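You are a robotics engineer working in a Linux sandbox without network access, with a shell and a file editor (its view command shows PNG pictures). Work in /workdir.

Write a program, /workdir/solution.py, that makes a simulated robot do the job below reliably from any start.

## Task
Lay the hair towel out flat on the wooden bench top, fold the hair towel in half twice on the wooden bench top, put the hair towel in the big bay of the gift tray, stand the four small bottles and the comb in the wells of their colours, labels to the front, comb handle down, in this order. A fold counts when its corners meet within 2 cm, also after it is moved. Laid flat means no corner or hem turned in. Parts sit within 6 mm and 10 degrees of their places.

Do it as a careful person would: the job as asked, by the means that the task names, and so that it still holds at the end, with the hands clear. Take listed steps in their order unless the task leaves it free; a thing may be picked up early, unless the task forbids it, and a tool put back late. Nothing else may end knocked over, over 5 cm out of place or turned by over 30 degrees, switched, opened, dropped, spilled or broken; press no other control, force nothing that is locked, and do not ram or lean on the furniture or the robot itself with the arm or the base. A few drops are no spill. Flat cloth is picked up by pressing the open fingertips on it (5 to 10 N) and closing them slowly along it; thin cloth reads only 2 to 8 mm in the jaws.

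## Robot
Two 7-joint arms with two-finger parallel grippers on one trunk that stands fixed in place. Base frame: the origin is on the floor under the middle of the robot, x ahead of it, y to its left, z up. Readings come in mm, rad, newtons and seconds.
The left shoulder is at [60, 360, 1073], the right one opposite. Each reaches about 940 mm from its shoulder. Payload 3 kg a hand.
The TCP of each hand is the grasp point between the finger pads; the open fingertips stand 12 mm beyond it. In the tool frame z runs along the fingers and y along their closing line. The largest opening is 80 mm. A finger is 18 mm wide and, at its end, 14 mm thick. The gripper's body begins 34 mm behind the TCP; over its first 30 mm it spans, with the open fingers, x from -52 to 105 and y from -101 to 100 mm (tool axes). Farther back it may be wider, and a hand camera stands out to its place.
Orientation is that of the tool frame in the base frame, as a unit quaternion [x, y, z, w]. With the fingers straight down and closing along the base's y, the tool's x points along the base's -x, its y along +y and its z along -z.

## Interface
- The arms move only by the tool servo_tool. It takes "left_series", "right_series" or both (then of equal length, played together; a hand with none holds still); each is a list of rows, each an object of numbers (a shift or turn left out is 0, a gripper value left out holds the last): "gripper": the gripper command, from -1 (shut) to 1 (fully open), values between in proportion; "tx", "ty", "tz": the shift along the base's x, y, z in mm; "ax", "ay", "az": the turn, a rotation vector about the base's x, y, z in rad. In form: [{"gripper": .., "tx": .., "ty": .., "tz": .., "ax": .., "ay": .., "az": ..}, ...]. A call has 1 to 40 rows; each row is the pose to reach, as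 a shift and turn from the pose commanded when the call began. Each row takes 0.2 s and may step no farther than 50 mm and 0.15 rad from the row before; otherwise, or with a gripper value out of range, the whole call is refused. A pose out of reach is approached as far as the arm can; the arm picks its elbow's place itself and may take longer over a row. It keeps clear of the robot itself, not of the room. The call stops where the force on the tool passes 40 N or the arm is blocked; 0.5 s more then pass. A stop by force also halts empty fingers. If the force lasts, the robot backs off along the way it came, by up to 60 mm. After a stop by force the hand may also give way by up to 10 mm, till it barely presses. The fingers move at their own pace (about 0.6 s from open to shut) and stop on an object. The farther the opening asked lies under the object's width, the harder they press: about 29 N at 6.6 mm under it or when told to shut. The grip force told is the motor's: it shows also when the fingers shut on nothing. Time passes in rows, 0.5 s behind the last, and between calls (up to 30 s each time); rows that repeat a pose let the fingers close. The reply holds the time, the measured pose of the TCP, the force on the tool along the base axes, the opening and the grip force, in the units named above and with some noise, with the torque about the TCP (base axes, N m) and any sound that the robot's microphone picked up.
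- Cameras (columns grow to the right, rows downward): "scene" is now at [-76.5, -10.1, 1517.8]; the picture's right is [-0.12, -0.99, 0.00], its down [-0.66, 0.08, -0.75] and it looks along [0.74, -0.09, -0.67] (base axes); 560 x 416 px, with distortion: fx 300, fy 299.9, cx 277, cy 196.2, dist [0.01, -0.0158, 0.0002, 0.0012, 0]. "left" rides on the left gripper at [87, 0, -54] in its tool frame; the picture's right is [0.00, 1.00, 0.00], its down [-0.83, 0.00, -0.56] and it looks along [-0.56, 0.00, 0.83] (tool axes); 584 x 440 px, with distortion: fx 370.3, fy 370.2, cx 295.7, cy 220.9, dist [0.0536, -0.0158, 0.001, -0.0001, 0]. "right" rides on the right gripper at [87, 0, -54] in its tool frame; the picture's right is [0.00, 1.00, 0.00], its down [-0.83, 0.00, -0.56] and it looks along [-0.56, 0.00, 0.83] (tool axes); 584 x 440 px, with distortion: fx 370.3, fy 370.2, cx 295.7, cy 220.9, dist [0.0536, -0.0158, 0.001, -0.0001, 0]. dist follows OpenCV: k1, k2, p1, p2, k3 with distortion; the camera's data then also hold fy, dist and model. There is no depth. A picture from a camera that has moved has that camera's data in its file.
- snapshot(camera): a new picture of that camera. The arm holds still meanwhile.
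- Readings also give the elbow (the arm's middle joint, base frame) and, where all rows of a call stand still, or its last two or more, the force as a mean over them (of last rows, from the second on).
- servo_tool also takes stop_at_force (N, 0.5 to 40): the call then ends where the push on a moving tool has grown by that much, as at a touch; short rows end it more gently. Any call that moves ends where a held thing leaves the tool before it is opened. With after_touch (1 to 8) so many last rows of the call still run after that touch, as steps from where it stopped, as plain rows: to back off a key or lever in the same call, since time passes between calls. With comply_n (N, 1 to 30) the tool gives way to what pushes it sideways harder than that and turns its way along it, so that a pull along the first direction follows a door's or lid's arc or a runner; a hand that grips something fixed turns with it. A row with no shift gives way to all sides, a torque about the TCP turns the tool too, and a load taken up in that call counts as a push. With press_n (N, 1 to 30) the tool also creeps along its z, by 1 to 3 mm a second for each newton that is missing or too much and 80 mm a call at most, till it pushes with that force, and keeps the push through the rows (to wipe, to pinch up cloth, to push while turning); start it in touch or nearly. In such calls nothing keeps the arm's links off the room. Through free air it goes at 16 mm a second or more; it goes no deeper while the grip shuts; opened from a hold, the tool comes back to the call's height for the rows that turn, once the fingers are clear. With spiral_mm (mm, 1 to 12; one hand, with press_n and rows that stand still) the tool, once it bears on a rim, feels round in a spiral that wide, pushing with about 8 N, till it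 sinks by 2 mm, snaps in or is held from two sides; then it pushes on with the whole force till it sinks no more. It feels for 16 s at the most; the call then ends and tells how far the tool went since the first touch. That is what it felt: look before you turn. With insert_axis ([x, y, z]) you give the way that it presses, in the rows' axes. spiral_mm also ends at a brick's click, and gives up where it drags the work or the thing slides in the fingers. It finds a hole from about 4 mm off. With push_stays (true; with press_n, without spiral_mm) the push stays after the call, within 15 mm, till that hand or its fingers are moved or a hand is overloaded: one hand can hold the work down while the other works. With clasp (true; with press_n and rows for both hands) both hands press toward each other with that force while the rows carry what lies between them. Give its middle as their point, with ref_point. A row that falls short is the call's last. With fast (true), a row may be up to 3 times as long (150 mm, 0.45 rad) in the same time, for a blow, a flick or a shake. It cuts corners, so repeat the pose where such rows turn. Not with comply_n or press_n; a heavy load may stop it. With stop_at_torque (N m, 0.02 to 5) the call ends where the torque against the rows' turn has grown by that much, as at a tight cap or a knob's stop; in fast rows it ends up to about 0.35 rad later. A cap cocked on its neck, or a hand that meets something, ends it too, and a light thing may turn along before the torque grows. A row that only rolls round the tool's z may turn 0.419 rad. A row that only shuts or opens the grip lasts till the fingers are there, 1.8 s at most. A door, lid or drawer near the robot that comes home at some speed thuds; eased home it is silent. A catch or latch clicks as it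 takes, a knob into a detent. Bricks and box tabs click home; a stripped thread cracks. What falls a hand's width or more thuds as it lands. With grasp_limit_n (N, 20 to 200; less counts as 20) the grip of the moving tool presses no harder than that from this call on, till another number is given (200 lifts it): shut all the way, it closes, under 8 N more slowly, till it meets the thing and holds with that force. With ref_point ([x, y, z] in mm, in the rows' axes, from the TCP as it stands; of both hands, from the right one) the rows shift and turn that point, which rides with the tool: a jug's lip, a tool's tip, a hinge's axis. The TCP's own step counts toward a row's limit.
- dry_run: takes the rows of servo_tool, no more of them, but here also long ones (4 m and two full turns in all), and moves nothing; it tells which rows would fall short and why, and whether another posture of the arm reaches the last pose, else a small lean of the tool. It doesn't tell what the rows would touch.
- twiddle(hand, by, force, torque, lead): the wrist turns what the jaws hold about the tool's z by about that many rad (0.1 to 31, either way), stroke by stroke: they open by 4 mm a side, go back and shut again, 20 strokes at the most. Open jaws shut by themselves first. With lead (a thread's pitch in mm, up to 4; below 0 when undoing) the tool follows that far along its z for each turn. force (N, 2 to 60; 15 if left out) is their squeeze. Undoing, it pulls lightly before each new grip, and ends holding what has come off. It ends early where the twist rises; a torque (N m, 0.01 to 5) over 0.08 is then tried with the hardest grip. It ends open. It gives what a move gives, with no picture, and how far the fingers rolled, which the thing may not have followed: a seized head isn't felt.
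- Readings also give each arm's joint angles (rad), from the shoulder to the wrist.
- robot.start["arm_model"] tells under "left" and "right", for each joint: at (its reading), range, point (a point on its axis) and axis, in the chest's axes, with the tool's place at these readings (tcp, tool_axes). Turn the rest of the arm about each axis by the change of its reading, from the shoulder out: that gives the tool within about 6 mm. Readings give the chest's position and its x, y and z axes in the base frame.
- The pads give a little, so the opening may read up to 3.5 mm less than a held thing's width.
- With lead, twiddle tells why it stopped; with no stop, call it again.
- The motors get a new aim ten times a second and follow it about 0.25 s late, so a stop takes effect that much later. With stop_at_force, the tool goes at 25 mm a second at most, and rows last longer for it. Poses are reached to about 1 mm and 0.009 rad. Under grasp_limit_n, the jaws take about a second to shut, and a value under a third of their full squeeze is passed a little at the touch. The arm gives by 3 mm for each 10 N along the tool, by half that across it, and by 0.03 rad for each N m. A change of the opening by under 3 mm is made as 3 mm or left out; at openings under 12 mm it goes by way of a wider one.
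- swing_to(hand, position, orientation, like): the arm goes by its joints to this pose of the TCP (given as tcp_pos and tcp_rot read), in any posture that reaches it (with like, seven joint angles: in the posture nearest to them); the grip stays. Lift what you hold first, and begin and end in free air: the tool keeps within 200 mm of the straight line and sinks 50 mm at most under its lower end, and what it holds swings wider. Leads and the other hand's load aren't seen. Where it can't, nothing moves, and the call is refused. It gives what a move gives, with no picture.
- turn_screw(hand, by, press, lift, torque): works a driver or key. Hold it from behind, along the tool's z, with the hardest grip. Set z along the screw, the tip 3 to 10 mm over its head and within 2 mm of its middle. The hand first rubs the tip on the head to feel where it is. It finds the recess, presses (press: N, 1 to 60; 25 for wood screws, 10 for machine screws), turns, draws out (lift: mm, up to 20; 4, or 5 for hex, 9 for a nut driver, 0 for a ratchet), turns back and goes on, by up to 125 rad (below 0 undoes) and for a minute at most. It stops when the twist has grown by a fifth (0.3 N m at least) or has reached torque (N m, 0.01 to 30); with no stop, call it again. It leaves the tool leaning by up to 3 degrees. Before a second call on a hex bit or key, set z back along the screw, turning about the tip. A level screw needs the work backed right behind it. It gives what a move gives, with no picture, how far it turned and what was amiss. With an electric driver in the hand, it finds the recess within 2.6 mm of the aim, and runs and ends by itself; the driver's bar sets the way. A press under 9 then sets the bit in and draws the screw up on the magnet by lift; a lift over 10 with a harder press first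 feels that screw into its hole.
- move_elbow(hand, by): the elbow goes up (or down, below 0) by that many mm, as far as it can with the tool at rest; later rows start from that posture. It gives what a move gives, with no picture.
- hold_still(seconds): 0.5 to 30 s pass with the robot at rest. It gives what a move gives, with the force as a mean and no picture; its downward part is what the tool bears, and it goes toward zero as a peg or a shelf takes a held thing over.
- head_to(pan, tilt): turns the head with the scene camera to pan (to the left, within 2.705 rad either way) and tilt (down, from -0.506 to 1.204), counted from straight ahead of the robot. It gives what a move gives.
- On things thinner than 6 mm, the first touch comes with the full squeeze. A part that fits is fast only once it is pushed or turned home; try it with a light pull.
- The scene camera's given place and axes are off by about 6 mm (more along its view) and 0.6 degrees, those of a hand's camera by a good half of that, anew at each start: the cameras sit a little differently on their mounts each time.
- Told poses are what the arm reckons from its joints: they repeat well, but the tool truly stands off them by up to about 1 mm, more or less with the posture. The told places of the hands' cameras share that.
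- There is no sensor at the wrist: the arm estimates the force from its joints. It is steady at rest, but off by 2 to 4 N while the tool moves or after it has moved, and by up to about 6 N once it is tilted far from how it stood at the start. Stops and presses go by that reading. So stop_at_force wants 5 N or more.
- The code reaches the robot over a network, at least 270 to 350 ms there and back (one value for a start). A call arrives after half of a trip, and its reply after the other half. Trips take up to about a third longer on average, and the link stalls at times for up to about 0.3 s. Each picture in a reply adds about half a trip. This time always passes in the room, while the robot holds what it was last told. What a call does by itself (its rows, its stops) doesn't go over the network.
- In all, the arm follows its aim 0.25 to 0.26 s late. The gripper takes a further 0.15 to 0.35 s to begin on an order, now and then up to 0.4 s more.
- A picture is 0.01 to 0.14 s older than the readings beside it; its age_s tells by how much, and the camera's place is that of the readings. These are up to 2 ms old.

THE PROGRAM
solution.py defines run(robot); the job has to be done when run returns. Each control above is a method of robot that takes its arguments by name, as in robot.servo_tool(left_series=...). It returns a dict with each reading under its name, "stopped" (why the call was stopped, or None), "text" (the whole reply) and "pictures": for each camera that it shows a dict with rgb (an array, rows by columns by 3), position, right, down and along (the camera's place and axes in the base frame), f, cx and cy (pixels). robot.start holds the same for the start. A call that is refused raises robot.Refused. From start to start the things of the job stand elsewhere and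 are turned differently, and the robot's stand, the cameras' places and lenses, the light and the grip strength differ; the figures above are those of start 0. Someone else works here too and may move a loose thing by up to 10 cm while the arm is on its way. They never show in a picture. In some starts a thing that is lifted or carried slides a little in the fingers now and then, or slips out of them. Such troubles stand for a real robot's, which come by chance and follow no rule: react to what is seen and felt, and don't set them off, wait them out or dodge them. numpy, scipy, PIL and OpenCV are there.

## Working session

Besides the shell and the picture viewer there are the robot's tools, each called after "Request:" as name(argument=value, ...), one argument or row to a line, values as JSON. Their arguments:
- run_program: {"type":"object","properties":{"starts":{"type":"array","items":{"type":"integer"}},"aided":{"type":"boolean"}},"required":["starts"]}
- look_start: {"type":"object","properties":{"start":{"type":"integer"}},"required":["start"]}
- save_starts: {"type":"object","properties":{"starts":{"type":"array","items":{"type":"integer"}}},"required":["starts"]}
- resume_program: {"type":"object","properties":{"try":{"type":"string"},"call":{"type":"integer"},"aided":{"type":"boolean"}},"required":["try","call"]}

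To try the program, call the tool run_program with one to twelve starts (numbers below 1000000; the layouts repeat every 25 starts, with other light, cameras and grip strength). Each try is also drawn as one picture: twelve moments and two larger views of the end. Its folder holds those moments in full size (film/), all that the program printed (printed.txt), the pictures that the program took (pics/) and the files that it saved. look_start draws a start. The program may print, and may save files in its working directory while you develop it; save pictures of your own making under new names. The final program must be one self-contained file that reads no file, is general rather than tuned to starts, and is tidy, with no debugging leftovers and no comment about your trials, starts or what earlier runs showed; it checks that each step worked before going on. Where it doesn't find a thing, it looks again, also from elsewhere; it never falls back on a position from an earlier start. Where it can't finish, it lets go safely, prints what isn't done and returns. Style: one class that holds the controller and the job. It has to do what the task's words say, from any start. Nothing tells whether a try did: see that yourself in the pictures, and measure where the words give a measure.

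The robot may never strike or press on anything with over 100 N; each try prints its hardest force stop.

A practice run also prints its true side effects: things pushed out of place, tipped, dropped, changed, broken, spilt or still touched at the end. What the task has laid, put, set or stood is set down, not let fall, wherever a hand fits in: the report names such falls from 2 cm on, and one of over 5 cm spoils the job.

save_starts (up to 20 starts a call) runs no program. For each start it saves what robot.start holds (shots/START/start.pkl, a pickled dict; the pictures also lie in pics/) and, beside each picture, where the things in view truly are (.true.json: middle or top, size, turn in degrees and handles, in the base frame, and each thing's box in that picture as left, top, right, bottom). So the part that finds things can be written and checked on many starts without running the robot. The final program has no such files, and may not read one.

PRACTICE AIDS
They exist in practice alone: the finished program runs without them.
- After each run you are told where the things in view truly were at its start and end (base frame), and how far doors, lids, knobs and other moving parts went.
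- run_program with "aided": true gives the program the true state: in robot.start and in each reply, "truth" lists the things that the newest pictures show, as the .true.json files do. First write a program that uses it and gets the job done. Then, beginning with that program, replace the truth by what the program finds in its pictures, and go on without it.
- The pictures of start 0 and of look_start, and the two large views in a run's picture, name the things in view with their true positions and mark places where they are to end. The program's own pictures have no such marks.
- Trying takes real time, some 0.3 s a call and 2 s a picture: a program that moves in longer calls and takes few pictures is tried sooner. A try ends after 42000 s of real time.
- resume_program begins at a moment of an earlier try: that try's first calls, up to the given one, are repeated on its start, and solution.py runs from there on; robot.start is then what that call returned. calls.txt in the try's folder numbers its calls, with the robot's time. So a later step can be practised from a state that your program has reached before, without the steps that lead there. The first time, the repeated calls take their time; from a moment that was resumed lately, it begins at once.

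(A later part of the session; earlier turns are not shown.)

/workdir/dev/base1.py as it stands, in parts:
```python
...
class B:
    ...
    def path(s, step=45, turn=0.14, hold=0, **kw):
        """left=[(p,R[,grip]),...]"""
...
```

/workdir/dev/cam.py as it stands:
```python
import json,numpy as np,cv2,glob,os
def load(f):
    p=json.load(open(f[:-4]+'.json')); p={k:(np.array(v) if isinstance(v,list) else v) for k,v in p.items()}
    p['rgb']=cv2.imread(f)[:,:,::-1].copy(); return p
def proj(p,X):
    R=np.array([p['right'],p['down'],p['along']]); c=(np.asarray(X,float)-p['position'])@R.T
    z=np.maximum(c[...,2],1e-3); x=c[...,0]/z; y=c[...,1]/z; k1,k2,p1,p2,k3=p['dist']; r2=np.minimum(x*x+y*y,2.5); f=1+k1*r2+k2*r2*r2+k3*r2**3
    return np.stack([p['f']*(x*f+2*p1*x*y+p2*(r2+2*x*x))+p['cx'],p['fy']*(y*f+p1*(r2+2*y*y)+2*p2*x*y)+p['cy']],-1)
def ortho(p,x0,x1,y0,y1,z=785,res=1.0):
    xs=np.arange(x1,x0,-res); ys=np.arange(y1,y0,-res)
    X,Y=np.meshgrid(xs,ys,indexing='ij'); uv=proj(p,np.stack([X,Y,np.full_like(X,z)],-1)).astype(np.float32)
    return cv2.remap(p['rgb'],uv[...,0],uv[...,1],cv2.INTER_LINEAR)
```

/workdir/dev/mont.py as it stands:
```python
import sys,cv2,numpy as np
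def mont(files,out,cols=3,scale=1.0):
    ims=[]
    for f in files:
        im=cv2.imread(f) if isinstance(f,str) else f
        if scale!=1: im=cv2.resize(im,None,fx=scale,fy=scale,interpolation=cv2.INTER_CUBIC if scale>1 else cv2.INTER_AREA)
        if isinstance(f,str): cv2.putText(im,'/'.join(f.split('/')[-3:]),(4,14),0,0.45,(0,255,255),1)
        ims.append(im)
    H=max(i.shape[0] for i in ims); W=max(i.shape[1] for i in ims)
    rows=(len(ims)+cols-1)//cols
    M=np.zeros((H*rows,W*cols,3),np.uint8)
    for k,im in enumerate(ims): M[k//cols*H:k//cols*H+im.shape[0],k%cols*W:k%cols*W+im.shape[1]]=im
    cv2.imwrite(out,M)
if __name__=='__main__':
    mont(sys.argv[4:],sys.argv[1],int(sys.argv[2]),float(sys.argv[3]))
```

View /tmp/a.png

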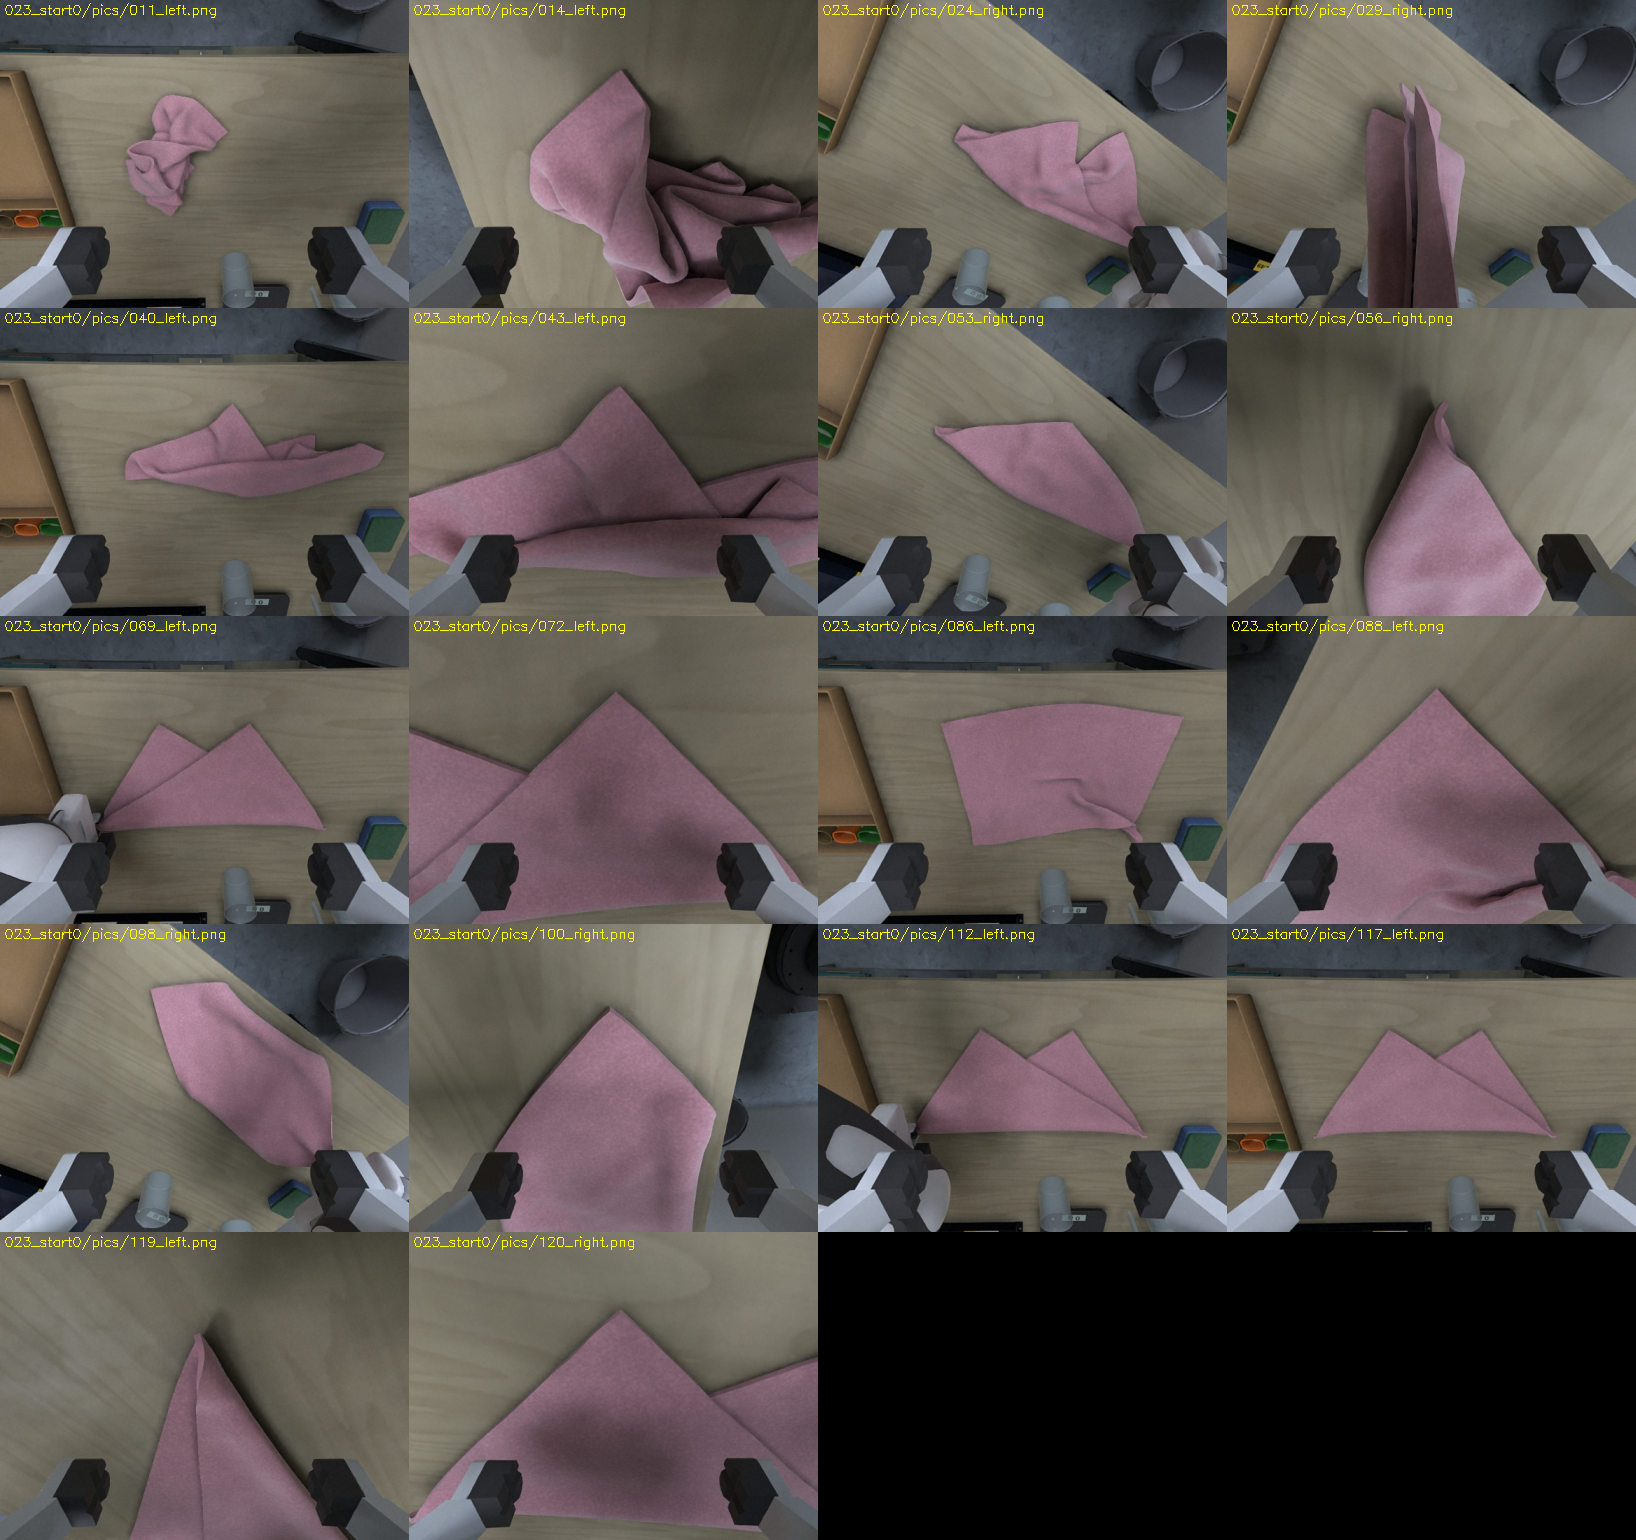

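```bash
cd /workdir; for s in 1 2 6; do echo == $s; grep -E "drape|let_go|long_hem|stopped" runs/023_start$s/log.txt | cut -c1-200; done; cat dev/exp5.py dev/exp6.py dev/exp7.py dev/exp9.py dev/exp10.py
```

```text
== 1
#9 t19 long_hem [pic [<593,166 -37 a88 f0.6> <846,202 -138 a78 f4.8> <740,41 91 a106 f7.6> <716,186 -80 a111 f10.9> <839,144 154 a136 f22.0>]] -> None | w 79.9 79.9 | 
#27 t77 drape [155.00 438.75 90.00 800.00] -> None | w 4.8 4.4 | [[804, -103, 816], [580, 235, 783], [791, 416, 783], [595, 76, 784]] 0.57
#28 t81 let_go [left] -> None | w 39.6 4.4 | [[804, -103, 817], [580, 235, 783], [799, 414, 794], [595, 75, 784]] 0.58
#30 t85 long_hem [pic [<594,77 10 a95 f0.8> <578,236 -7 a93 f0.8> <804,419 -98 a57 f16.1>] <800,-106 90 a0 finf>] -> {left:<578,236 -7 a93 f0.8> right:<800,-106 90 a0 finf>} | w 79.5 4.4 | 
   #37 stopped stopped in row 3 (right hand): the force on the tool changed by as much as was asked; the commanded pose now l
#39 t111 drape [129.00 369.00 135.00 825.00] -> None | w 3.0 4.4 | [[849, -55, 821], [838, 318, 809], [587, 329, 783], [626, -83, 783]] 0.76
#40 t114 let_go [left right] -> None | w 40.0 40.3 | [[838, -62, 783], [876, 319, 788], [586, 329, 783], [626, -83, 783]] 0.83
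#43 t124 long_hem [pic [<585,329 -49 a93 f0.5> <624,-79 56 a92 f0.5> <876,323 -136 a83 f0.7> <864,-39 147 a109 f11.0> <866,-26 172 a121 f11.6> <838,-51 92 a121 f15.3>]] -> None | w 79.9 79.9 | 
#61 t174 drape [155.00 438.75 90.00 800.00] -> None | w 4.4 4.4 | [[808, -101, 817], [592, 241, 783], [809, 417, 811], [587, 75, 783]] 0.57
#62 t177 let_go [left] -> None | w 39.6 4.4 | [[809, -100, 817], [592, 241, 783], [820, 416, 797], [587, 75, 783]] 0.58
#64 t181 long_hem [pic [<585,76 8 a89 f0.5> <590,242 -10 a90 f0.8> <827,422 -113 a39 f25.7>] <799,-105 90 a0 finf>] -> {left:<827,422 -113 a39 f25.7> right:<585,76 8 a89 f0.5>} | w 79.5 4.4 | 
#65 t185 let_go [right] -> None | w 79.5 40.3 | [[821, -99, 802], [592, 241, 783], [820, 416, 797], [587, 75, 783]] 0.59
#68 t191 long_hem [pic [<585,76 9 a89 f0.4> <590,242 -10 a91 f0.7> <832,-101 114 a46 f21.2> <827,423 -112 a38 f26.8>]] -> {left:<827,423 -112 a38 f26.8> right:<585,76 9 a89 f0.4>} | w 79.5 79.9 | 
   #76 stopped stopped in row 4 (left hand): the force on the tool changed by as much as was asked; the commanded pose now li
#78 t230 drape [129.00 369.00 135.00 825.00] -> None | w 7.4 4.4 | [[583, -89, 783], [591, 325, 783], [847, 317, 820], [842, -58, 818]] 0.79
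#79 t233 let_go [left right] -> None | w 40.3 40.3 | [[582, -88, 783], [590, 325, 783], [853, 331, 783], [869, -50, 790]] 0.89
#82 t244 long_hem [pic [<588,325 -56 a91 f0.3> <581,-83 52 a91 f0.3> <870,-46 141 a84 f0.8> <850,335 -127 a86 f2.1>]] -> None | w 79.9 79.9 | 
#100 t307 drape [155.00 438.75 90.00 800.00] -> None | w 4.4 7.0 | [[800, 416, 818], [588, 74, 783], [801, -103, 805], [598, 230, 787]] 0.55
#101 t310 let_go [left] -> None | w 39.6 7.0 | [[825, 415, 789], [588, 74, 783], [800, -102, 805], [598, 230, 787]] 0.57
#103 t314 long_hem [pic [<586,75 10 a90 f0.6> <597,231 -5 a90 f0.7> <825,416 -115 a49 f19.4>] <798,-106 90 a0 finf>] -> None | w 79.5 7.0 | 
#104 t319 let_go [right] -> None | w 79.5 40.0 | [[825, 415, 789], [588, 74, 783], [810, -103, 784], [598, 230, 787]] 0.60
== 2
#9 t19 long_hem [pic [<611,180 -61 a90 f0.3> <856,104 -161 a72 f5.3>]] -> None | w 80.1 80.1 | 
#27 t77 drape [155.00 438.75 90.00 800.00] -> None | w 4.2 8.0 | [[799, -99, 815], [576, 236, 784], [791, 416, 789], [595, 70, 783]] 0.57
#28 t80 let_go [left] -> None | w 40.2 8.0 | [[798, -99, 815], [576, 236, 784], [791, 413, 797], [595, 69, 783]] 0.57
#30 t84 long_hem [pic [<591,69 13 a94 f0.6> <571,236 -9 a91 f0.8> <796,415 -98 a51 f18.8>] <799,-106 89 a0 finf>] -> {left:<571,236 -9 a91 f0.8> right:<799,-106 89 a0 finf>} | w 80.1 8.0 | 
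   #37 stopped stopped in row 2 (left hand): the force on the tool changed by as much as was asked; the commanded pose now li
#39 t108 drape [129.00 369.00 135.00 825.00] -> None | w 3.8 6.3 | [[842, -50, 816], [847, 303, 817], [600, 354, 783], [583, -58, 783]] 0.77
#40 t111 let_go [left right] -> None | w 39.5 40.2 | [[853, -41, 799], [802, 304, 789], [600, 354, 783], [583, -58, 783]] 0.81
#43 t121 long_hem [pic [<578,-57 53 a94 f0.5> <595,351 -60 a92 f0.5> <834,305 -134 a101 f4.3> <855,-44 150 a47 f22.6>]] -> None | w 79.8 80.1 | 
#61 t181 drape [155.00 438.75 90.00 800.00] -> None | w 4.2 4.2 | [[583, 235, 783], [801, -100, 814], [595, 64, 786], [801, 410, 802]] 0.55
#62 t184 let_go [left] -> None | w 40.2 4.2 | [[583, 233, 783], [801, -101, 814], [595, 63, 788], [814, 406, 796]] 0.56
#64 t188 long_hem [pic [<591,62 14 a93 f0.5> <578,233 -8 a91 f0.6> <819,404 -129 a44 f22.7>] <799,-107 90 a0 finf>] -> {left:<578,233 -8 a91 f0.6> right:<799,-107 90 a0 finf>} | w 80.1 4.2 | 
   #71 stopped stopped in row 2 (left hand): the force on the tool changed by as much as was asked; the commanded pose now li
#73 t216 drape [129.00 369.00 135.00 825.00] -> None | w 5.9 3.8 | [[838, 313, 808], [847, -46, 817], [593, -74, 787], [599, 339, 784]] 0.75
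#74 t219 let_go [left right] -> None | w 39.9 39.9 | [[785, 280, 788], [849, -48, 798], [593, -74, 788], [599, 339, 784]] 0.81
#77 t229 long_hem [pic [<590,-74 57 a89 f0.3> <595,336 -54 a92 f0.6> <828,296 -132 a124 f10.6> <854,-49 136 a46 f22.6>]] -> None | w 79.8 79.8 | 
#95 t288 drape [155.00 438.75 90.00 800.00] -> None | w 4.5 5.6 | [[809, -103, 799], [604, 226, 783], [809, 413, 815], [594, 71, 784]] 0.53
#96 t291 let_go [left] -> None | w 39.5 5.6 | [[809, -102, 800], [605, 223, 783], [830, 409, 785], [594, 69, 785]] 0.56
#98 t295 long_hem [pic [<590,67 12 a93 f0.5> <600,222 -4 a88 f0.5> <825,401 -117 a47 f21.0>] <799,-106 90 a0 finf>] -> None | w 79.4 5.6 | 
#99 t298 let_go [right] -> None | w 79.4 39.5 | [[813, -108, 783], [605, 223, 783], [830, 409, 785], [594, 69, 785]] 0.59
#102 t304 long_hem [pic [<590,67 12 a94 f0.4> <600,222 -5 a87 f0.6> <804,-109 82 a86 f5.0> <830,-92 148 a109 f10.3> <825,401 -117 a47 f21.3>]] -> {left:<600,222 -5 a87 f0.6> right:<804,-109 82 a86 f5.
   #110 stopped stopped in row 5 (left hand): the force on the tool changed by as much as was asked; the commanded pose now li
#112 t338 drape [129.00 369.00 135.00 825.00] -> None | w 3.5 7.0 | [[850, -63, 812], [834, 320, 794], [590, 345, 783], [584, -69, 785]] 0.81
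#113 t341 let_go [left right] -> None | w 39.5 39.9 | [[860, -72, 784], [874, 321, 788], [589, 346, 783], [581, -69, 785]] 0.93
== 6
#9 t19 long_hem [pic [<594,226 -85 a97 f1.6> <806,120 -170 a79 f1.7> <632,198 -150 a128 f15.4> <650,41 63 a125 f17.4>]] -> None | w 79.9 79.9 | 
#27 t72 drape [155.00 438.75 90.00 800.00] -> None | w 8.2 4.8 | [[797, -103, 818], [586, 235, 785], [798, 416, 813], [607, 101, 783]] 0.55
#28 t75 let_go [left] -> None | w 40.1 4.8 | [[797, -104, 818], [586, 233, 785], [815, 416, 786], [608, 101, 783]] 0.59
#30 t79 long_hem [pic [<604,100 2 a91 f0.5> <582,232 -7 a91 f0.7> <811,414 -96 a84 f1.1>] <799,-105 89 a0 finf>] -> None | w 79.9 4.8 | 
#31 t83 let_go [right] -> None | w 79.9 39.4 | [[822, -102, 792], [586, 233, 785], [815, 416, 786], [608, 101, 783]] 0.61
#34 t89 long_hem [pic [<604,100 2 a91 f0.5> <582,232 -7 a91 f0.7> <811,415 -96 a83 f0.9> <822,-103 113 a49 f19.8>]] -> None | w 79.9 79.6 | 
#51 t134 let_go [left] -> None | w 39.8 79.6 | [[715, 165, 783], [600, 244, 783], [673, 216, 785], [573, 41, 783]] 0.26
#55 t142 long_hem [pic [<594,244 -71 a78 f1.8> <545,31 44 a110 f6.8> <761,121 169 a107 f11.9> <553,144 -57 a115 f12.2> <671,214 -103 a131 f40.1> <644,203 83 a136 f49.0>]] -> None | w 79.9 79.6 | 
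#73 t194 drape [155.00 438.75 90.00 800.00] -> None | w 4.4 4.8 | [[597, 63, 783], [804, 405, 817], [596, 238, 783], [804, -102, 802]] 0.54
#74 t198 let_go [left] -> None | w 40.5 4.8 | [[597, 63, 783], [816, 405, 804], [596, 238, 783], [804, -102, 802]] 0.56
#76 t202 long_hem [pic [<593,62 9 a88 f0.4> <593,236 -10 a90 f0.4> <827,412 -115 a42 f24.2>] <799,-106 89 a0 finf>] -> {left:<827,412 -115 a42 f24.2> right:<593,62 9 a88 f0.4>} | w 79.9 4.8 | 
#77 t206 let_go [right] -> None | w 79.9 39.8 | [[597, 63, 783], [816, 405, 804], [596, 238, 783], [834, -96, 790]] 0.57
#80 t212 long_hem [pic [<593,62 9 a88 f0.3> <593,236 -9 a90 f0.4> <834,-95 122 a45 f22.1> <828,411 -115 a40 f24.7>]] -> {left:<828,411 -115 a40 f24.7> right:<593,62 9 a88 f0.3>} | w 79.9 79.9 | 
   #88 stopped stopped in row 3 (right hand): the force on the tool changed by as much as was asked; the commanded pose now l
#90 t246 drape [129.00 369.00 135.00 825.00] -> None | w 7.8 4.4 | [[854, -40, 818], [836, 319, 824], [610, 339, 783], [590, -72, 783]] 0.73
#91 t249 let_go [left right] -> None | w 39.8 40.5 | [[878, -33, 787], [873, 326, 783], [588, 342, 783], [590, -72, 783]] 0.89
def top(b,x=680):
    b.path(left=([500,b.y0+620,1050],None,80),right=b.look([x,b.y0+270,780],400,30,0)+(80,))
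    b.snap('right'); b.tw('top')
    c=b.corners(); print('gaps',[[round(np.linalg.norm(c[i,:2]-c[j,:2])) for j in range(i)] for i in range(4)])
sg={'left':-1,'right':1}
def joints(b): print('J',b.last['left_joint angles'],b.last['right_joint angles'])
def fold1(b):
    R={h:rz(90*sg[h])@DOWN for h in sg}
    c=b.corners()[:,:2]
    near={'left':c[2],'right':c[3]}; far={'left':c[1],'right':c[0]}
    G={h:ry(-35)@R[h] for h in sg}
    y={h:near[h][1]+35*sg[h] for h in sg}
    b.path(**{h:[(b.pose(h)[0]+[0,0,40],None,50),(V(478,y[h],820),G[h],50),(V(503,y[h],780),G[h],50)] for h in sg}); joints(b)
    b.snap('left'); b.tw('at')
    b.last=b.r.servo_tool(**{h+'_series':[{'gripper':-1}] for h in sg}); b.tw('shut'); b.snap('left');b.snap('right')
    W={}
    for h in sg:
        p0=b.pose(h)[0]; e=V(far[h][0]-25,far[h][1]+35*sg[h],808)
        R1=lean(h,e,R[h],705)
        W[h]=[(p0+(e-p0)*(1-np.cos(np.pi*f))/2+V(0,0,100*np.sin(np.pi*f)),slerp(G[h],R1,min(1,f*1.5))) for f in np.linspace(0,1,9)[1:]]
    b.path(**W,step=30,hold=1); b.tw('over'); b.snap('left'); b.snap('right'); joints(b)
    b.path(**{h:(b.pose(h)[0]+V(12,0,2),None,30) for h in far},hold=1); b.tw('open'); b.snap('left')
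    b.path(**{h:(b.pose(h)[0]+V(5,0,70),None) for h in far}); b.tw('up')
def run(robot):
    b=B(robot); b.y0=-150
    b.snap('right')
    fold1(b)
    top(b)
def top(b,x=680):
    b.path(left=([500,b.y0+620,1050],None,80),right=b.look([x,b.y0+270,780],400,30,0)+(80,))
    b.snap('right'); b.tw('top')
    c=b.corners(); print('gaps',[[round(np.linalg.norm(c[i,:2]-c[j,:2])) for j in range(i)] for i in range(4)])
sg={'left':-1,'right':1}
def joints(b): print('J',b.last['left_joint angles'],b.last['right_joint angles'])
def plough(b,hands,op,d,press=7,n=6):
    rows={h+'_series':[{'gripper':op/40-1}]*3+[{'gripper':op*(1-f)/40-1,'tx':d[h][0]*f*op/2,'ty':d[h][1]*f*op/2} for f in list(np.arange(1,n+1)/n)+[1,1,1]] for h in hands}
    b.last=b.r.servo_tool(**rows,press_n=press); b.tw('shut %s %s'%([np.round(b.pose(h)[0]).tolist() for h in hands],b.last['t']))
def fold1(b):
    R={h:rz(90*sg[h])@DOWN for h in sg}
    c=b.corners()[:,:2]
    near={'left':c[2],'right':c[3]}; far={'left':c[1],'right':c[0]}
    G={h:ry(-3)@R[h] for h in sg}
    op=44
    P={h:near[h]+V(op/2-8,30*sg[h]) for h in sg}
    b.path(**{h:[(V(*P[h],860),G[h],op),(V(*P[h],800),G[h],op)] for h in sg}); joints(b)
    plough(b,sg,op,{h:V(1,0) for h in sg}); b.snap('left');b.snap('right')
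    W={}
    c=b.corners()[:,:2];far={'left':c[1],'right':c[0]}
    for h in sg:
        p0=b.pose(h)[0]; e=V(far[h][0]-40,far[h][1]+30*sg[h],812)
        R1=lean(h,e,R[h],705)
        W[h]=[(p0+(e-p0)*(1-np.cos(np.pi*f))/2+V(0,0,100*np.sin(np.pi*f)),slerp(G[h],R1,min(1,f*1.5))) for f in np.linspace(0,1,9)[1:]]
    b.path(**W,step=30,hold=1); b.tw('over'); b.snap('left'); b.snap('right'); joints(b)
    b.path(**{h:(b.pose(h)[0]+V(15,0,2),None,40) for h in far},hold=1); b.tw('open'); b.snap('left'); b.snap('right')
    b.path(**{h:(b.pose(h)[0]+V(10,0,70),None) for h in far}); b.tw('up')
def run(robot):
    b=B(robot); b.y0=-150
    b.snap('right')
    fold1(b)
    top(b,740)
def top(b,x=680,y=270,d=400):
    b.path(left=([500,b.y0+620,1050],None,80),right=b.look([x,b.y0+y,780],d,30,0)+(80,))
    b.snap('right'); b.tw('top')
    c=b.corners(); print('gaps',[[round(np.linalg.norm(c[i,:2]-c[j,:2])) for j in range(i)] for i in range(4)])
sg={'left':-1,'right':1}
def joints(b): print('J',b.last['left_joint angles'],b.last['right_joint angles'])
def plough(b,hands,op,d,press=7,n=6):
    rows={h+'_series':[{'gripper':op/40-1}]*3+[{'gripper':op*(1-f)/40-1,'tx':d[h][0]*f*op/2,'ty':d[h][1]*f*op/2} for f in list(np.arange(1,n+1)/n)+[1,1,1]] for h in hands}
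    b.last=b.r.servo_tool(**rows,press_n=press); b.tw('shut %s %s'%([np.round(b.pose(h)[0]).tolist() for h in hands],b.last['t']))
    b.last=b.r.servo_tool(**{h+'_series':[{'gripper':-1}] for h in hands},grasp_limit_n=60); b.tw('shut %s %s'%([np.round(b.pose(h)[0]).tolist() for h in hands],b.last['t']))
def fold2(b):
    c=b.corners()[:,:2]
    xm=c[:,0].mean()-70; yr=(c[0,1]+c[3,1])/2; yl=(c[1,1]+c[2,1])/2
    op=56; G=rx(-5)@DOWN; P=V(xm,yl+6-op/2)
    b.path(right=([450,-350,1100],DOWN),left=(V(*P,900),G,op))
    b.path(left=(V(*P,803),G,op)); b.snap('left')
    plough(b,['left'],op,{'left':V(0,-1)}); b.snap('left')
    p0=b.pose('left')[0]; e=V(xm,yr+62,825); R1=lean('left',e,DOWN,705)
    w=[(p0+(e-p0)*(1-np.cos(np.pi*f))/2+V(0,0,140*np.sin(np.pi*f)),slerp(G,R1,f)) for f in np.linspace(0,1,9)[1:]]
    b.path(left=w[:3],step=30); b.tw('mid'); b.snap('left'); b.snap('scene')
    b.path(left=w[3:],step=30); b.tw('over'); b.snap('left')
    b.path(left=(e+V(0,-20,2),None,50),hold=1); b.tw('open'); b.snap('left')
    b.path(left=(e+V(-10,-30,80),None)); b.snap('left')
def run(robot):
    b=B(robot); b.y0=-150
    b.snap('right')
    fold2(b)
    top(b,760,170,300)
def slide(b):
    c=b.corners()[:,:2]
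    P=V(c[:,0].mean()-65,c[:,1].mean()+95)
    R=rz(45)@DOWN
    b.path(right=([450,-350,1100],DOWN),left=(V(*P,900),R,70))
    b.path(left=(V(*P,815),R,70))
    b.last=b.r.servo_tool(left_series=[{'tx':0}]*5,press_n=3); b.tw('pressed %s'%b.pose('left')[0]); gaps(b); b.snap('left')
    p=b.pose('left')[0]
    b.path(left=(V(680,60,p[2]),rz(-45)@DOWN),step=15,turn=0.1); b.tw('turned'); gaps(b); b.snap('left')
    b.path(left=(V(585,60,p[2]),None),step=15); b.tw('dragged'); gaps(b); b.snap('left')
    b.path(left=(V(585,60,900),None))
def run(robot):
    b=B(robot); b.y0=-150
    b.snap('right'); gaps(b)
    slide(b)
    top(b,590,210,300)
def carry(b):
    c=b.corners()[:,:2]
    y=c[:,1].mean()+55
    R=rz(90)@DOWN; G=ry(-48)@R; d=G[:,2]
    T=V(520,y,792)-12*d
    b.path(right=[(V(470,y,900),R,80),(T+V(-50,0,40),G),(T+V(-45,0,0),G),(T,G)],step=30); joints(b); b.snap('right'); gaps(b)
    b.last=b.r.servo_tool(right_series=[{'gripper':-1}],grasp_limit_n=60); b.tw('shut'); gaps(b); b.snap('right')
    yb=b.y0-90-12
    H=V(770,yb,1020)
    b.path(right=[(T+V(5,0,50),G),(V(570,y,950),ry(-20)@R),(V(650,y,1030),R),(H,lean('right',H,R))],step=35,hold=2); b.tw('hang'); gaps(b); b.snap('scene'); joints(b)
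    E=ry(-15)@R
    b.path(right=[(V(740,yb,965),E),(V(690,yb,900),E),(V(630,yb,845),E),(V(585,yb,822),E)],step=25); b.tw('laid'); gaps(b); b.snap('right'); joints(b)
    b.path(right=(V(572,yb,828),None,40),hold=1); b.tw('open'); gaps(b); b.snap('right')
    b.path(right=(V(555,yb,900),None)); b.snap('right')
def run(robot):
    b=B(robot); b.y0=-150
    b.snap('right'); gaps(b)
    carry(b)
    top(b,667,-90,300)
```

```bash
cd /workdir; ls runs/023_start1/pics/*.png runs/023_start2/pics/*.png | xargs -n1 basename | tr '\n' ' '; grep -n snapshot runs/023_start1/calls.txt | head -30 | cut -c1-80
```

```text
000_left.png 000_right.png 000_scene.png 004_right.png 008_left.png 011_left.png 014_left.png 024_right.png 027_right.png 041_left.png 043_left.png 059_left.png 062_left.png 071_right.png 073_right.png 086_left.png 091_left.png 094_left.png 095_right.png 109_left.png 111_left.png 120_right.png 122_right.png 134_left.png 000_left.png 000_right.png 000_scene.png 004_right.png 008_left.png 011_left.png 014_left.png 024_right.png 027_right.png 041_left.png 043_left.png 059_left.png 062_left.png 072_right.png 074_right.png 087_left.png 089_left.png 103_left.png 105_left.png 114_right.png 116_right.png 128_left.png 132_left.png 135_left.png 136_right.png 3:3 7.5 s snapshot
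6:6 15.1 s snapshot
9:9 19.3 s snapshot
11:11 22.5 s snapshot
18:18 49.9 s snapshot
20:20 53.0 s snapshot
30:30 85.2 s snapshot
32:32 88.3 s snapshot
43:43 124.5 s snapshot
45:45 127.7 s snapshot
52:52 150.8 s snapshot
54:54 153.9 s snapshot
64:64 181.7 s snapshot
68:68 191.7 s snapshot
70:70 196.8 s snapshot
71:71 197.3 s snapshot
82:82 243.9 s snapshot
84:84 247.2 s snapshot
91:91 277.9 s snapshot
93:93 281.0 s snapshot
103:103 314.5 s snapshot
```

```bash
cd /workdir; r=runs/023_start; python3 dev/mont.py /tmp/a.png 3 0.9 ${r}1/pics/041_left.png ${r}1/pics/059_left.png ${r}1/pics/109_left.png ${r}2/pics/059_left.png ${r}2/pics/103_left.png ${r}2/pics/128_left.png
```

```text
(no output)
```

View /tmp/a.png

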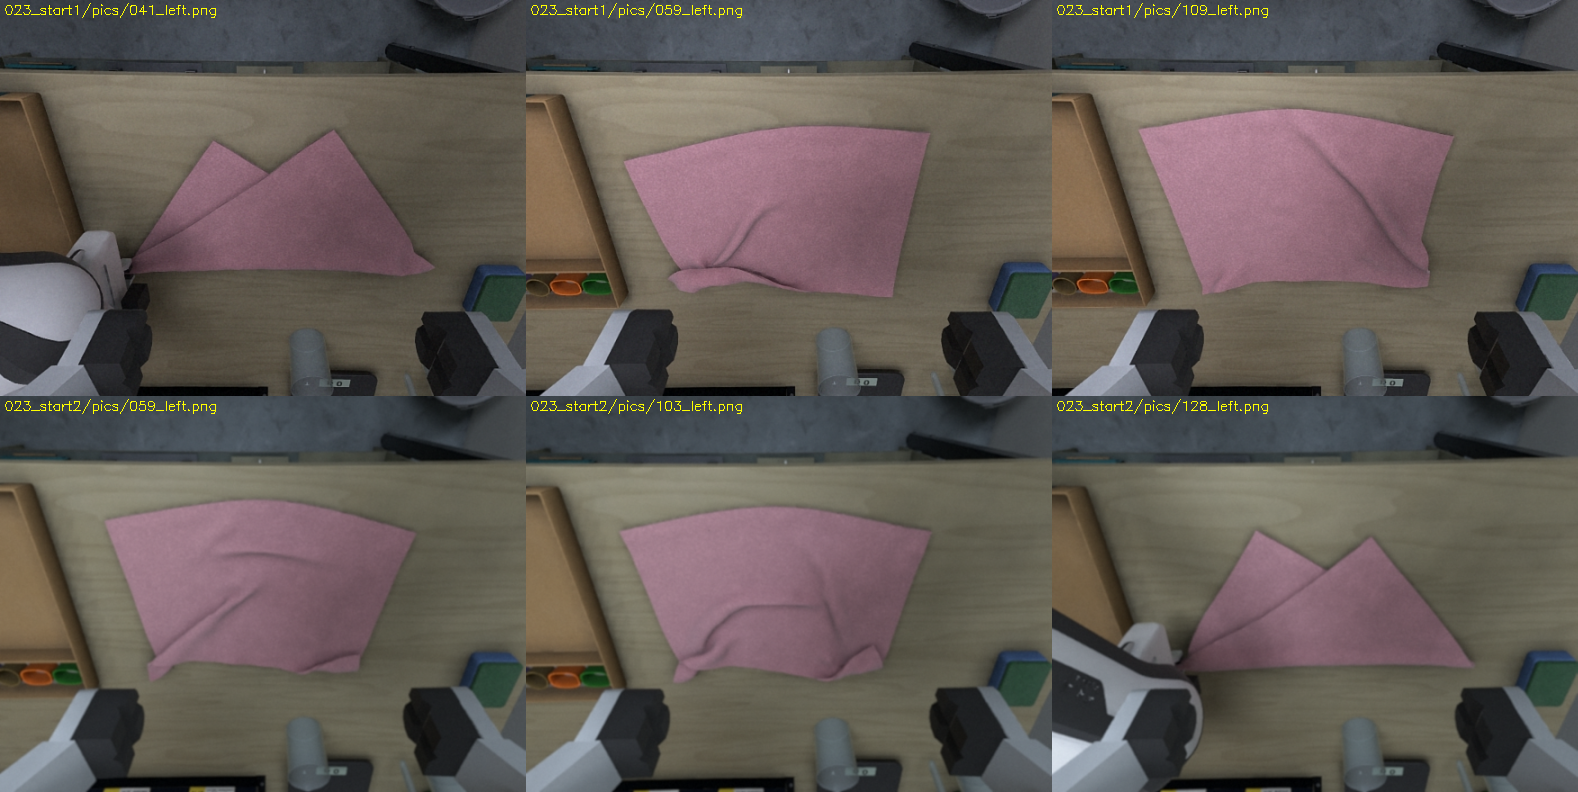

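```bash
cd /workdir; cat runs/010_start13/solution.py | tail -60; for s in 0 1 13 3 5 6; do echo == $s; grep -v "^mv" runs/010_start$s/log.txt | tail -5 | cut -c1-200; done
```

```text
    px=lambda q:(int(round(hi[1]-1-q[1])),int(round(hi[0]-1-q[0])))
    for q in c[::2]: cv2.circle(im,px(q),0,(0,255,0))
    for k in ks:
        cv2.line(im,px(k['tip']),px(k['tip']+30*k['into']),(255,255,0)); cv2.putText(im,'%.1f'%k['cost'],px(k['tip']-12*k['into']+[-4,12]),0,0.4,(255,255,255))
    if truth is not None:
        for q in truth: cv2.circle(im,px(q),3,(0,255,255))
    return im,ks
def find(b,h,near,at,dist=480,yaw=40):
    p,R=b.look(at,dist,yaw,0)
    b.path(**{h:(p,R,80)})
    pic=b.snap(h)
    c=outline(pic,V(490,b.y0-20),V(960,b.y0+640)); ks=corners(pic,c)
    print('cands',[(np.round(k['tip']).tolist(),round(float(k['cost']),1)) for k in ks[:5]])
    return [min(ks,key=lambda k:np.linalg.norm(k['tip']-n[:2])) for n in near]
def grab(b,op=50,inn=32,**tg):
    a={}
    for h,k in tg.items():
        xy=k['tip']+inn*k['into']
        yaw=wrap(ang(k['into']),-20 if h=='left' else 20,180)
        a[h]=(xy,lean(h,V(*xy,795),rz(yaw)@DOWN))
    b.pinch(op=op,n=2,**a)
def both(b,A,C,RA,RC,w,**kw):
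    b.path(left=[(V(x,A,z),lean('left',V(x,A,z),RA)) for x,z in w],right=[(V(x,C,z),lean('right',V(x,C,z),RC)) for x,z in w],**kw)
def yawof(b,h):
    R=b.pose(h)[1]; return ang(R[:2,1])-90
def unfold(b):
    y0=b.y0
    c=b.corners()[2]; m=np.array(b.truth()['centre'])
    b.path(right=([450,-300,1100],DOWN))
    k,=find(b,'left',[c],[c[0]+40,c[1]-30,780],330,0)
    grab(b,left=k); b.tw('A')
    R=rz(-90)@DOWN
    top=V(650,y0+130,1300)
    b.path(left=[(b.pose('left')[0]+[10,-10,100],None),([650,m[1],1100],R),(top,lean('left',top,R))],step=35,hold=2)
    w=[V(650,y0+150,1240),V(650,y0+260,1080),V(650,y0+420,910),V(650,y0+580,840)]
    b.path(left=[(p,lean('left',p,R)) for p in w],step=30)
    b.snap('scene');b.tw('dragged')
    k,=find(b,'right',[b.corners()[0]],[660,y0+200,780],400,40)
    k['yaw']=0
    xy=k['tip']+32*k['into']; RC=rz(wrap(ang(k['into']),60,180))@DOWN
    b.pinch(n=2,right=(xy,lean('right',V(*xy,795),RC))); b.tw('C')
    RC=rz(wrap(90,yawof(b,'right'),180))@DOWN
    b.path(right=(b.pose('right')[0]+[0,0,60],None),left=(b.pose('left')[0]+[0,-25,60],None))
    both(b,y0+520,y0+80,R,RC,[(600,1090)],step=30,hold=3); b.snap('scene'); b.tw('stretched')
    both(b,y0+520,y0+80,R,RC,[(565,1040),(600,950),(700,860),(800,815)],step=30)
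    b.path(right=[(None,None,50),(b.pose('right')[0]+[0,0,80],None,80)])
    b.snap('scene');b.tw('triangle')
    k,=find(b,'right',[b.corners()[3]],[660,y0+290,780],450,40)
    grab(b,right=k); b.tw('D')
    b.path(right=(b.pose('right')[0]+[10,10,80],None),left=(b.pose('left')[0]+[-5,-10,60],None))
    RA=rz(-45)@DOWN; RD=rz(45)@DOWN
    both(b,y0+450,y0+100,RA,RD,[(700,1130),(850,1110)],step=30,hold=3); b.snap('scene'); b.tw('hang')
    both(b,y0+450,y0+100,RA,RD,[(860,1070),(800,960),(700,860),(620,815),(580,803)],step=30); b.tw('laid')
    b.path(**{h:[(None,None,45),(b.pose(h)[0]+[-10,0,70],None,45)] for h in ('left','right')})
    b.path(left=([500,y0+620,1050],DOWN,80))
    find(b,'right',[],[690,y0+270,780],520,30); b.tw('flat')
def run(robot):
    b=B(robot)
    b.y0=b.truth('wooden bench top')['top'][1]
    unfold(b)
== 0
D ([[667, 93, 785], [553, 236, 815], [796, 304, 798], [742, 378, 786]], 0.34, 841.0) w 3.1 49.8 g 29.5 0.1 F [0.5, 2.0, -0.7] [-1.8, -0.2, -0.5]
hang ([[667, 93, 785], [555, 233, 815], [783, 289, 878], [743, 378, 785]], 0.33, 902.0) w 3.1 49.8 g 29.1 0.0 F [0.1, 0.0, -1.1] [-1.4, -0.7, -0.5]
laid ([[674, 97, 783], [778, 124, 794], [562, 227, 785], [826, 343, 783]], 0.3, 830.0) w 3.1 49.8 g 29.1 0.1 F [0.7, -0.5, 0.3] [-1.5, -0.7, 0.2]
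cands [([817.0, 333.0], 3.1), ([865.0, 302.0], 4.9), ([636.0, 109.0], 6.7), ([560.0, 230.0], 21.7)]
flat ([[674, 97, 783], [778, 124, 794], [570, 233, 783], [826, 343, 783]], 0.31, 830.0) w 80.1 79.8 g 0.0 0.1 F [1.5, 1.7, -1.8] [0.1, -1.5, -2.2]
== 1
D ([[795, -114, 785], [580, 223, 785], [797, 399, 817], [631, 41, 798]], 0.57, 818.0) w 7.0 5.9 g 6.5 6.1 F [-2.2, -2.0, 0.8] [1.2, 2.2, 7.1]
hang ([[903, -120, 877], [823, 73, 962], [828, 319, 1102], [833, -65, 1103]], 0.17, 1109.0) w 6.7 3.7 g 5.1 36.8 F [-0.6, -1.8, -0.1] [-0.1, 1.5, -0.3]
laid ([[804, -128, 801], [674, 69, 782], [557, 320, 801], [561, -66, 806]], 0.43, 806.0) w 6.7 3.3 g 5.1 37.4 F [0.4, -1.4, 0.9] [-0.3, 2.4, 1.3]
cands [([553.0, -72.0], 1.1), ([559.0, 331.0], 20.0), ([822.0, -137.0], 20.5)]
flat ([[804, -128, 801], [673, 67, 782], [562, 321, 789], [555, -71, 785]], 0.44, 803.0) w 79.5 79.5 g 0.1 0.0 F [-0.8, 0.2, -0.2] [-0.9, -0.2, 0.9]
== 13
D ([[832, -75, 786], [593, 223, 784], [806, 402, 810], [632, 49, 798]], 0.54, 829.0) w 3.9 5.8 g 40.2 5.5 F [-1.4, 0.1, -2.2] [-0.4, -0.6, 7.2]
hang ([[847, -69, 832], [873, 340, 850], [833, 327, 1100], [831, -68, 1097]], 0.15, 1123.0) w 3.9 3.1 g 40.0 40.0 F [0.5, -0.5, -2.1] [0.7, -0.5, -0.5]
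laid ([[839, -82, 783], [837, 336, 783], [561, 327, 799], [558, -69, 805]], 0.9, 817.0) w 3.9 3.1 g 40.3 39.6 F [1.4, -1.4, 0.0] [0.7, 2.0, -0.8]
cands [([551.0, -74.0], 0.4), ([549.0, 332.0], 0.8), ([842.0, -81.0], 0.8), ([836.0, 340.0], 0.9)]
flat ([[840, -82, 783], [837, 336, 783], [551, 329, 786], [551, -74, 784]], 0.97, 789.0) w 79.8 80.0 g 0.0 0.0 F [0.6, 0.9, -1.3] [-1.3, -1.2, -0.3]
== 3
D ([[793, -8, 789], [586, 329, 784], [809, 498, 812], [629, 138, 791]], 0.56, 824.0) w 4.7 5.8 g 35.9 3.8 F [-0.7, -0.9, -1.1] [0.2, -0.9, 7.0]
hang ([[921, 9, 872], [827, 184, 960], [838, 426, 1106], [842, 33, 1091]], 0.17, 1122.0) w 4.7 3.2 g 36.0 36.1 F [-0.1, 1.7, 0.1] [-0.3, 1.0, 2.0]
laid ([[808, -22, 802], [693, 169, 783], [567, 426, 802], [565, 27, 800]], 0.44, 811.0) w 4.7 3.2 g 35.8 36.1 F [0.6, -1.3, 0.6] [1.5, -0.2, 2.5]
cands [([552.0, 36.0], 0.9), ([579.0, 440.0], 17.1), ([817.0, -25.0], 18.3)]
flat ([[809, -22, 802], [693, 169, 783], [579, 433, 791], [555, 34, 783]], 0.45, 803.0) w 79.6 79.9 g 0.1 0.0 F [-1.0, 0.0, -1.3] [0.9, -1.7, 2.0]
== 5
D ([[793, -106, 797], [577, 242, 785], [805, 403, 819], [598, 83, 787]], 0.55, 819.0) w 6.0 7.6 g 17.4 4.0 F [-1.4, -2.1, 0.3] [0.5, 2.8, 7.0]
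hang ([[752, 82, 801], [905, 343, 867], [831, 326, 1109], [799, 362, 783]], 0.21, 1110.0) w 5.8 0.0 g 16.8 11.1 F [-0.1, -0.8, -0.9] [1.3, 0.3, -1.7]
laid ([[753, 82, 801], [797, 419, 809], [563, 326, 809], [786, 358, 783]], 0.42, 827.0) w 5.8 0.0 g 16.9 11.3 F [0.4, 0.2, 0.9] [2.6, 0.1, 0.2]
cands [([817.0, 442.0], 2.3), ([877.0, 378.0], 2.7), ([759.0, 77.0], 11.4), ([535.0, 293.0], 17.9)]
flat ([[753, 82, 801], [798, 419, 807], [541, 291, 792], [786, 358, 783]], 0.43, 827.0) w 79.8 80.0 g 0.0 0.1 F [1.0, 0.3, -1.2] [1.2, 0.6, -0.4]
== 6
D ([[791, -82, 792], [569, 258, 783], [800, 404, 819], [686, 60, 790]], 0.61, 833.0) w 6.8 5.4 g 14.8 6.7 F [0.9, 0.4, -0.7] [-1.4, 0.2, 7.0]
hang ([[843, -71, 1086], [841, 226, 866], [824, 324, 1093], [812, 43, 994]], 0.27, 1129.0) w 6.8 4.8 g 13.6 4.7 F [0.4, -0.1, 1.4] [-4.8, -3.3, 1.0]
laid ([[569, -76, 789], [791, 205, 789], [552, 324, 790], [700, 24, 783]], 0.35, 823.0) w 6.5 4.8 g 13.5 4.2 F [0.0, 0.4, 1.1] [-0.2, -2.1, -1.6]
cands [([775.0, 279.0], 1.6), ([796.0, 208.0], 5.2), ([659.0, -50.0], 12.7), ([565.0, -83.0], 18.8), ([544.0, 326.0], 20.9)]
flat ([[574, -79, 790], [791, 205, 789], [547, 321, 785], [703, 23, 783]], 0.36, 822.0) w 79.6 79.6 g 0.0 0.2 F [0.2, 0.1, -1.6] [0.0, -0.5, -0.7]
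```

```bash
cd /workdir; cat > dev/lib.py <<'E'
import glob,json,sys,pickle
sys.path.insert(0,'/workdir/dev')
for _f in sorted(glob.glob('/workdir/src/[a-y]_*.py'))[:0]: pass
exec(''.join(open(f).read() for f in sorted(glob.glob('/workdir/src/[a-y]_*.py'))))
from cam import load,ortho
from mont import mont
np.set_printoptions(precision=1,suppress=True,linewidth=200)
E
r=runs/023_start; ls ${r}6/pics/*.png | xargs -n1 basename | tr '\n' ' '; python3 dev/mont.py /tmp/a.png 3 0.9 ${r}1/pics/134_left.png ${r}2/pics/132_left.png ${r}6/pics/041_left.png ${r}6/pics/045_left.png ${r}6/pics/024_right.png ${r}6/pics/05*_right.png ${r}6/pics/06*_right.png
```

```text
000_left.png 000_right.png 000_scene.png 004_right.png 008_left.png 012_left.png 015_left.png 025_right.png 028_right.png 042_left.png 047_left.png 049_left.png 060_right.png 065_right.png 075_left.png 078_left.png 087_right.png 089_right.png 102_left.png 107_left.png 109_left.png 110_right.png [ WARN:0@0.028] global loadsave.cpp:275 findDecoder imread_('runs/023_start6/pics/041_left.png'): can't open/read file: check file path/integrity
Traceback (most recent call last):
  File "/workdir/dev/mont.py", line 15, in <module>
    mont(sys.argv[4:],sys.argv[1],int(sys.argv[2]),float(sys.argv[3]))
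    ~~~~^^^^^^^^^^^^^^^^^^^^^^^^^^^^^^^^^^^^^^^^^^^^^^^^^^^^^^^^^^^^^^
  File "/workdir/dev/mont.py", line 6, in mont
    if scale!=1: im=cv2.resize(im,None,fx=scale,fy=scale,interpolation=cv2.INTER_CUBIC if scale>1 else cv2.INTER_AREA)
                    ~~~~~~~~~~^^^^^^^^^^^^^^^^^^^^^^^^^^^^^^^^^^^^^^^^^^^^^^^^^^^^^^^^^^^^^^^^^^^^^^^^^^^^^^^^^^^^^^^^
cv2.error: OpenCV(4.12.0) /io/opencv/modules/imgproc/src/resize.cpp:4208: error: (-215:Assertion failed) !ssize.empty() in function 'resize'
```

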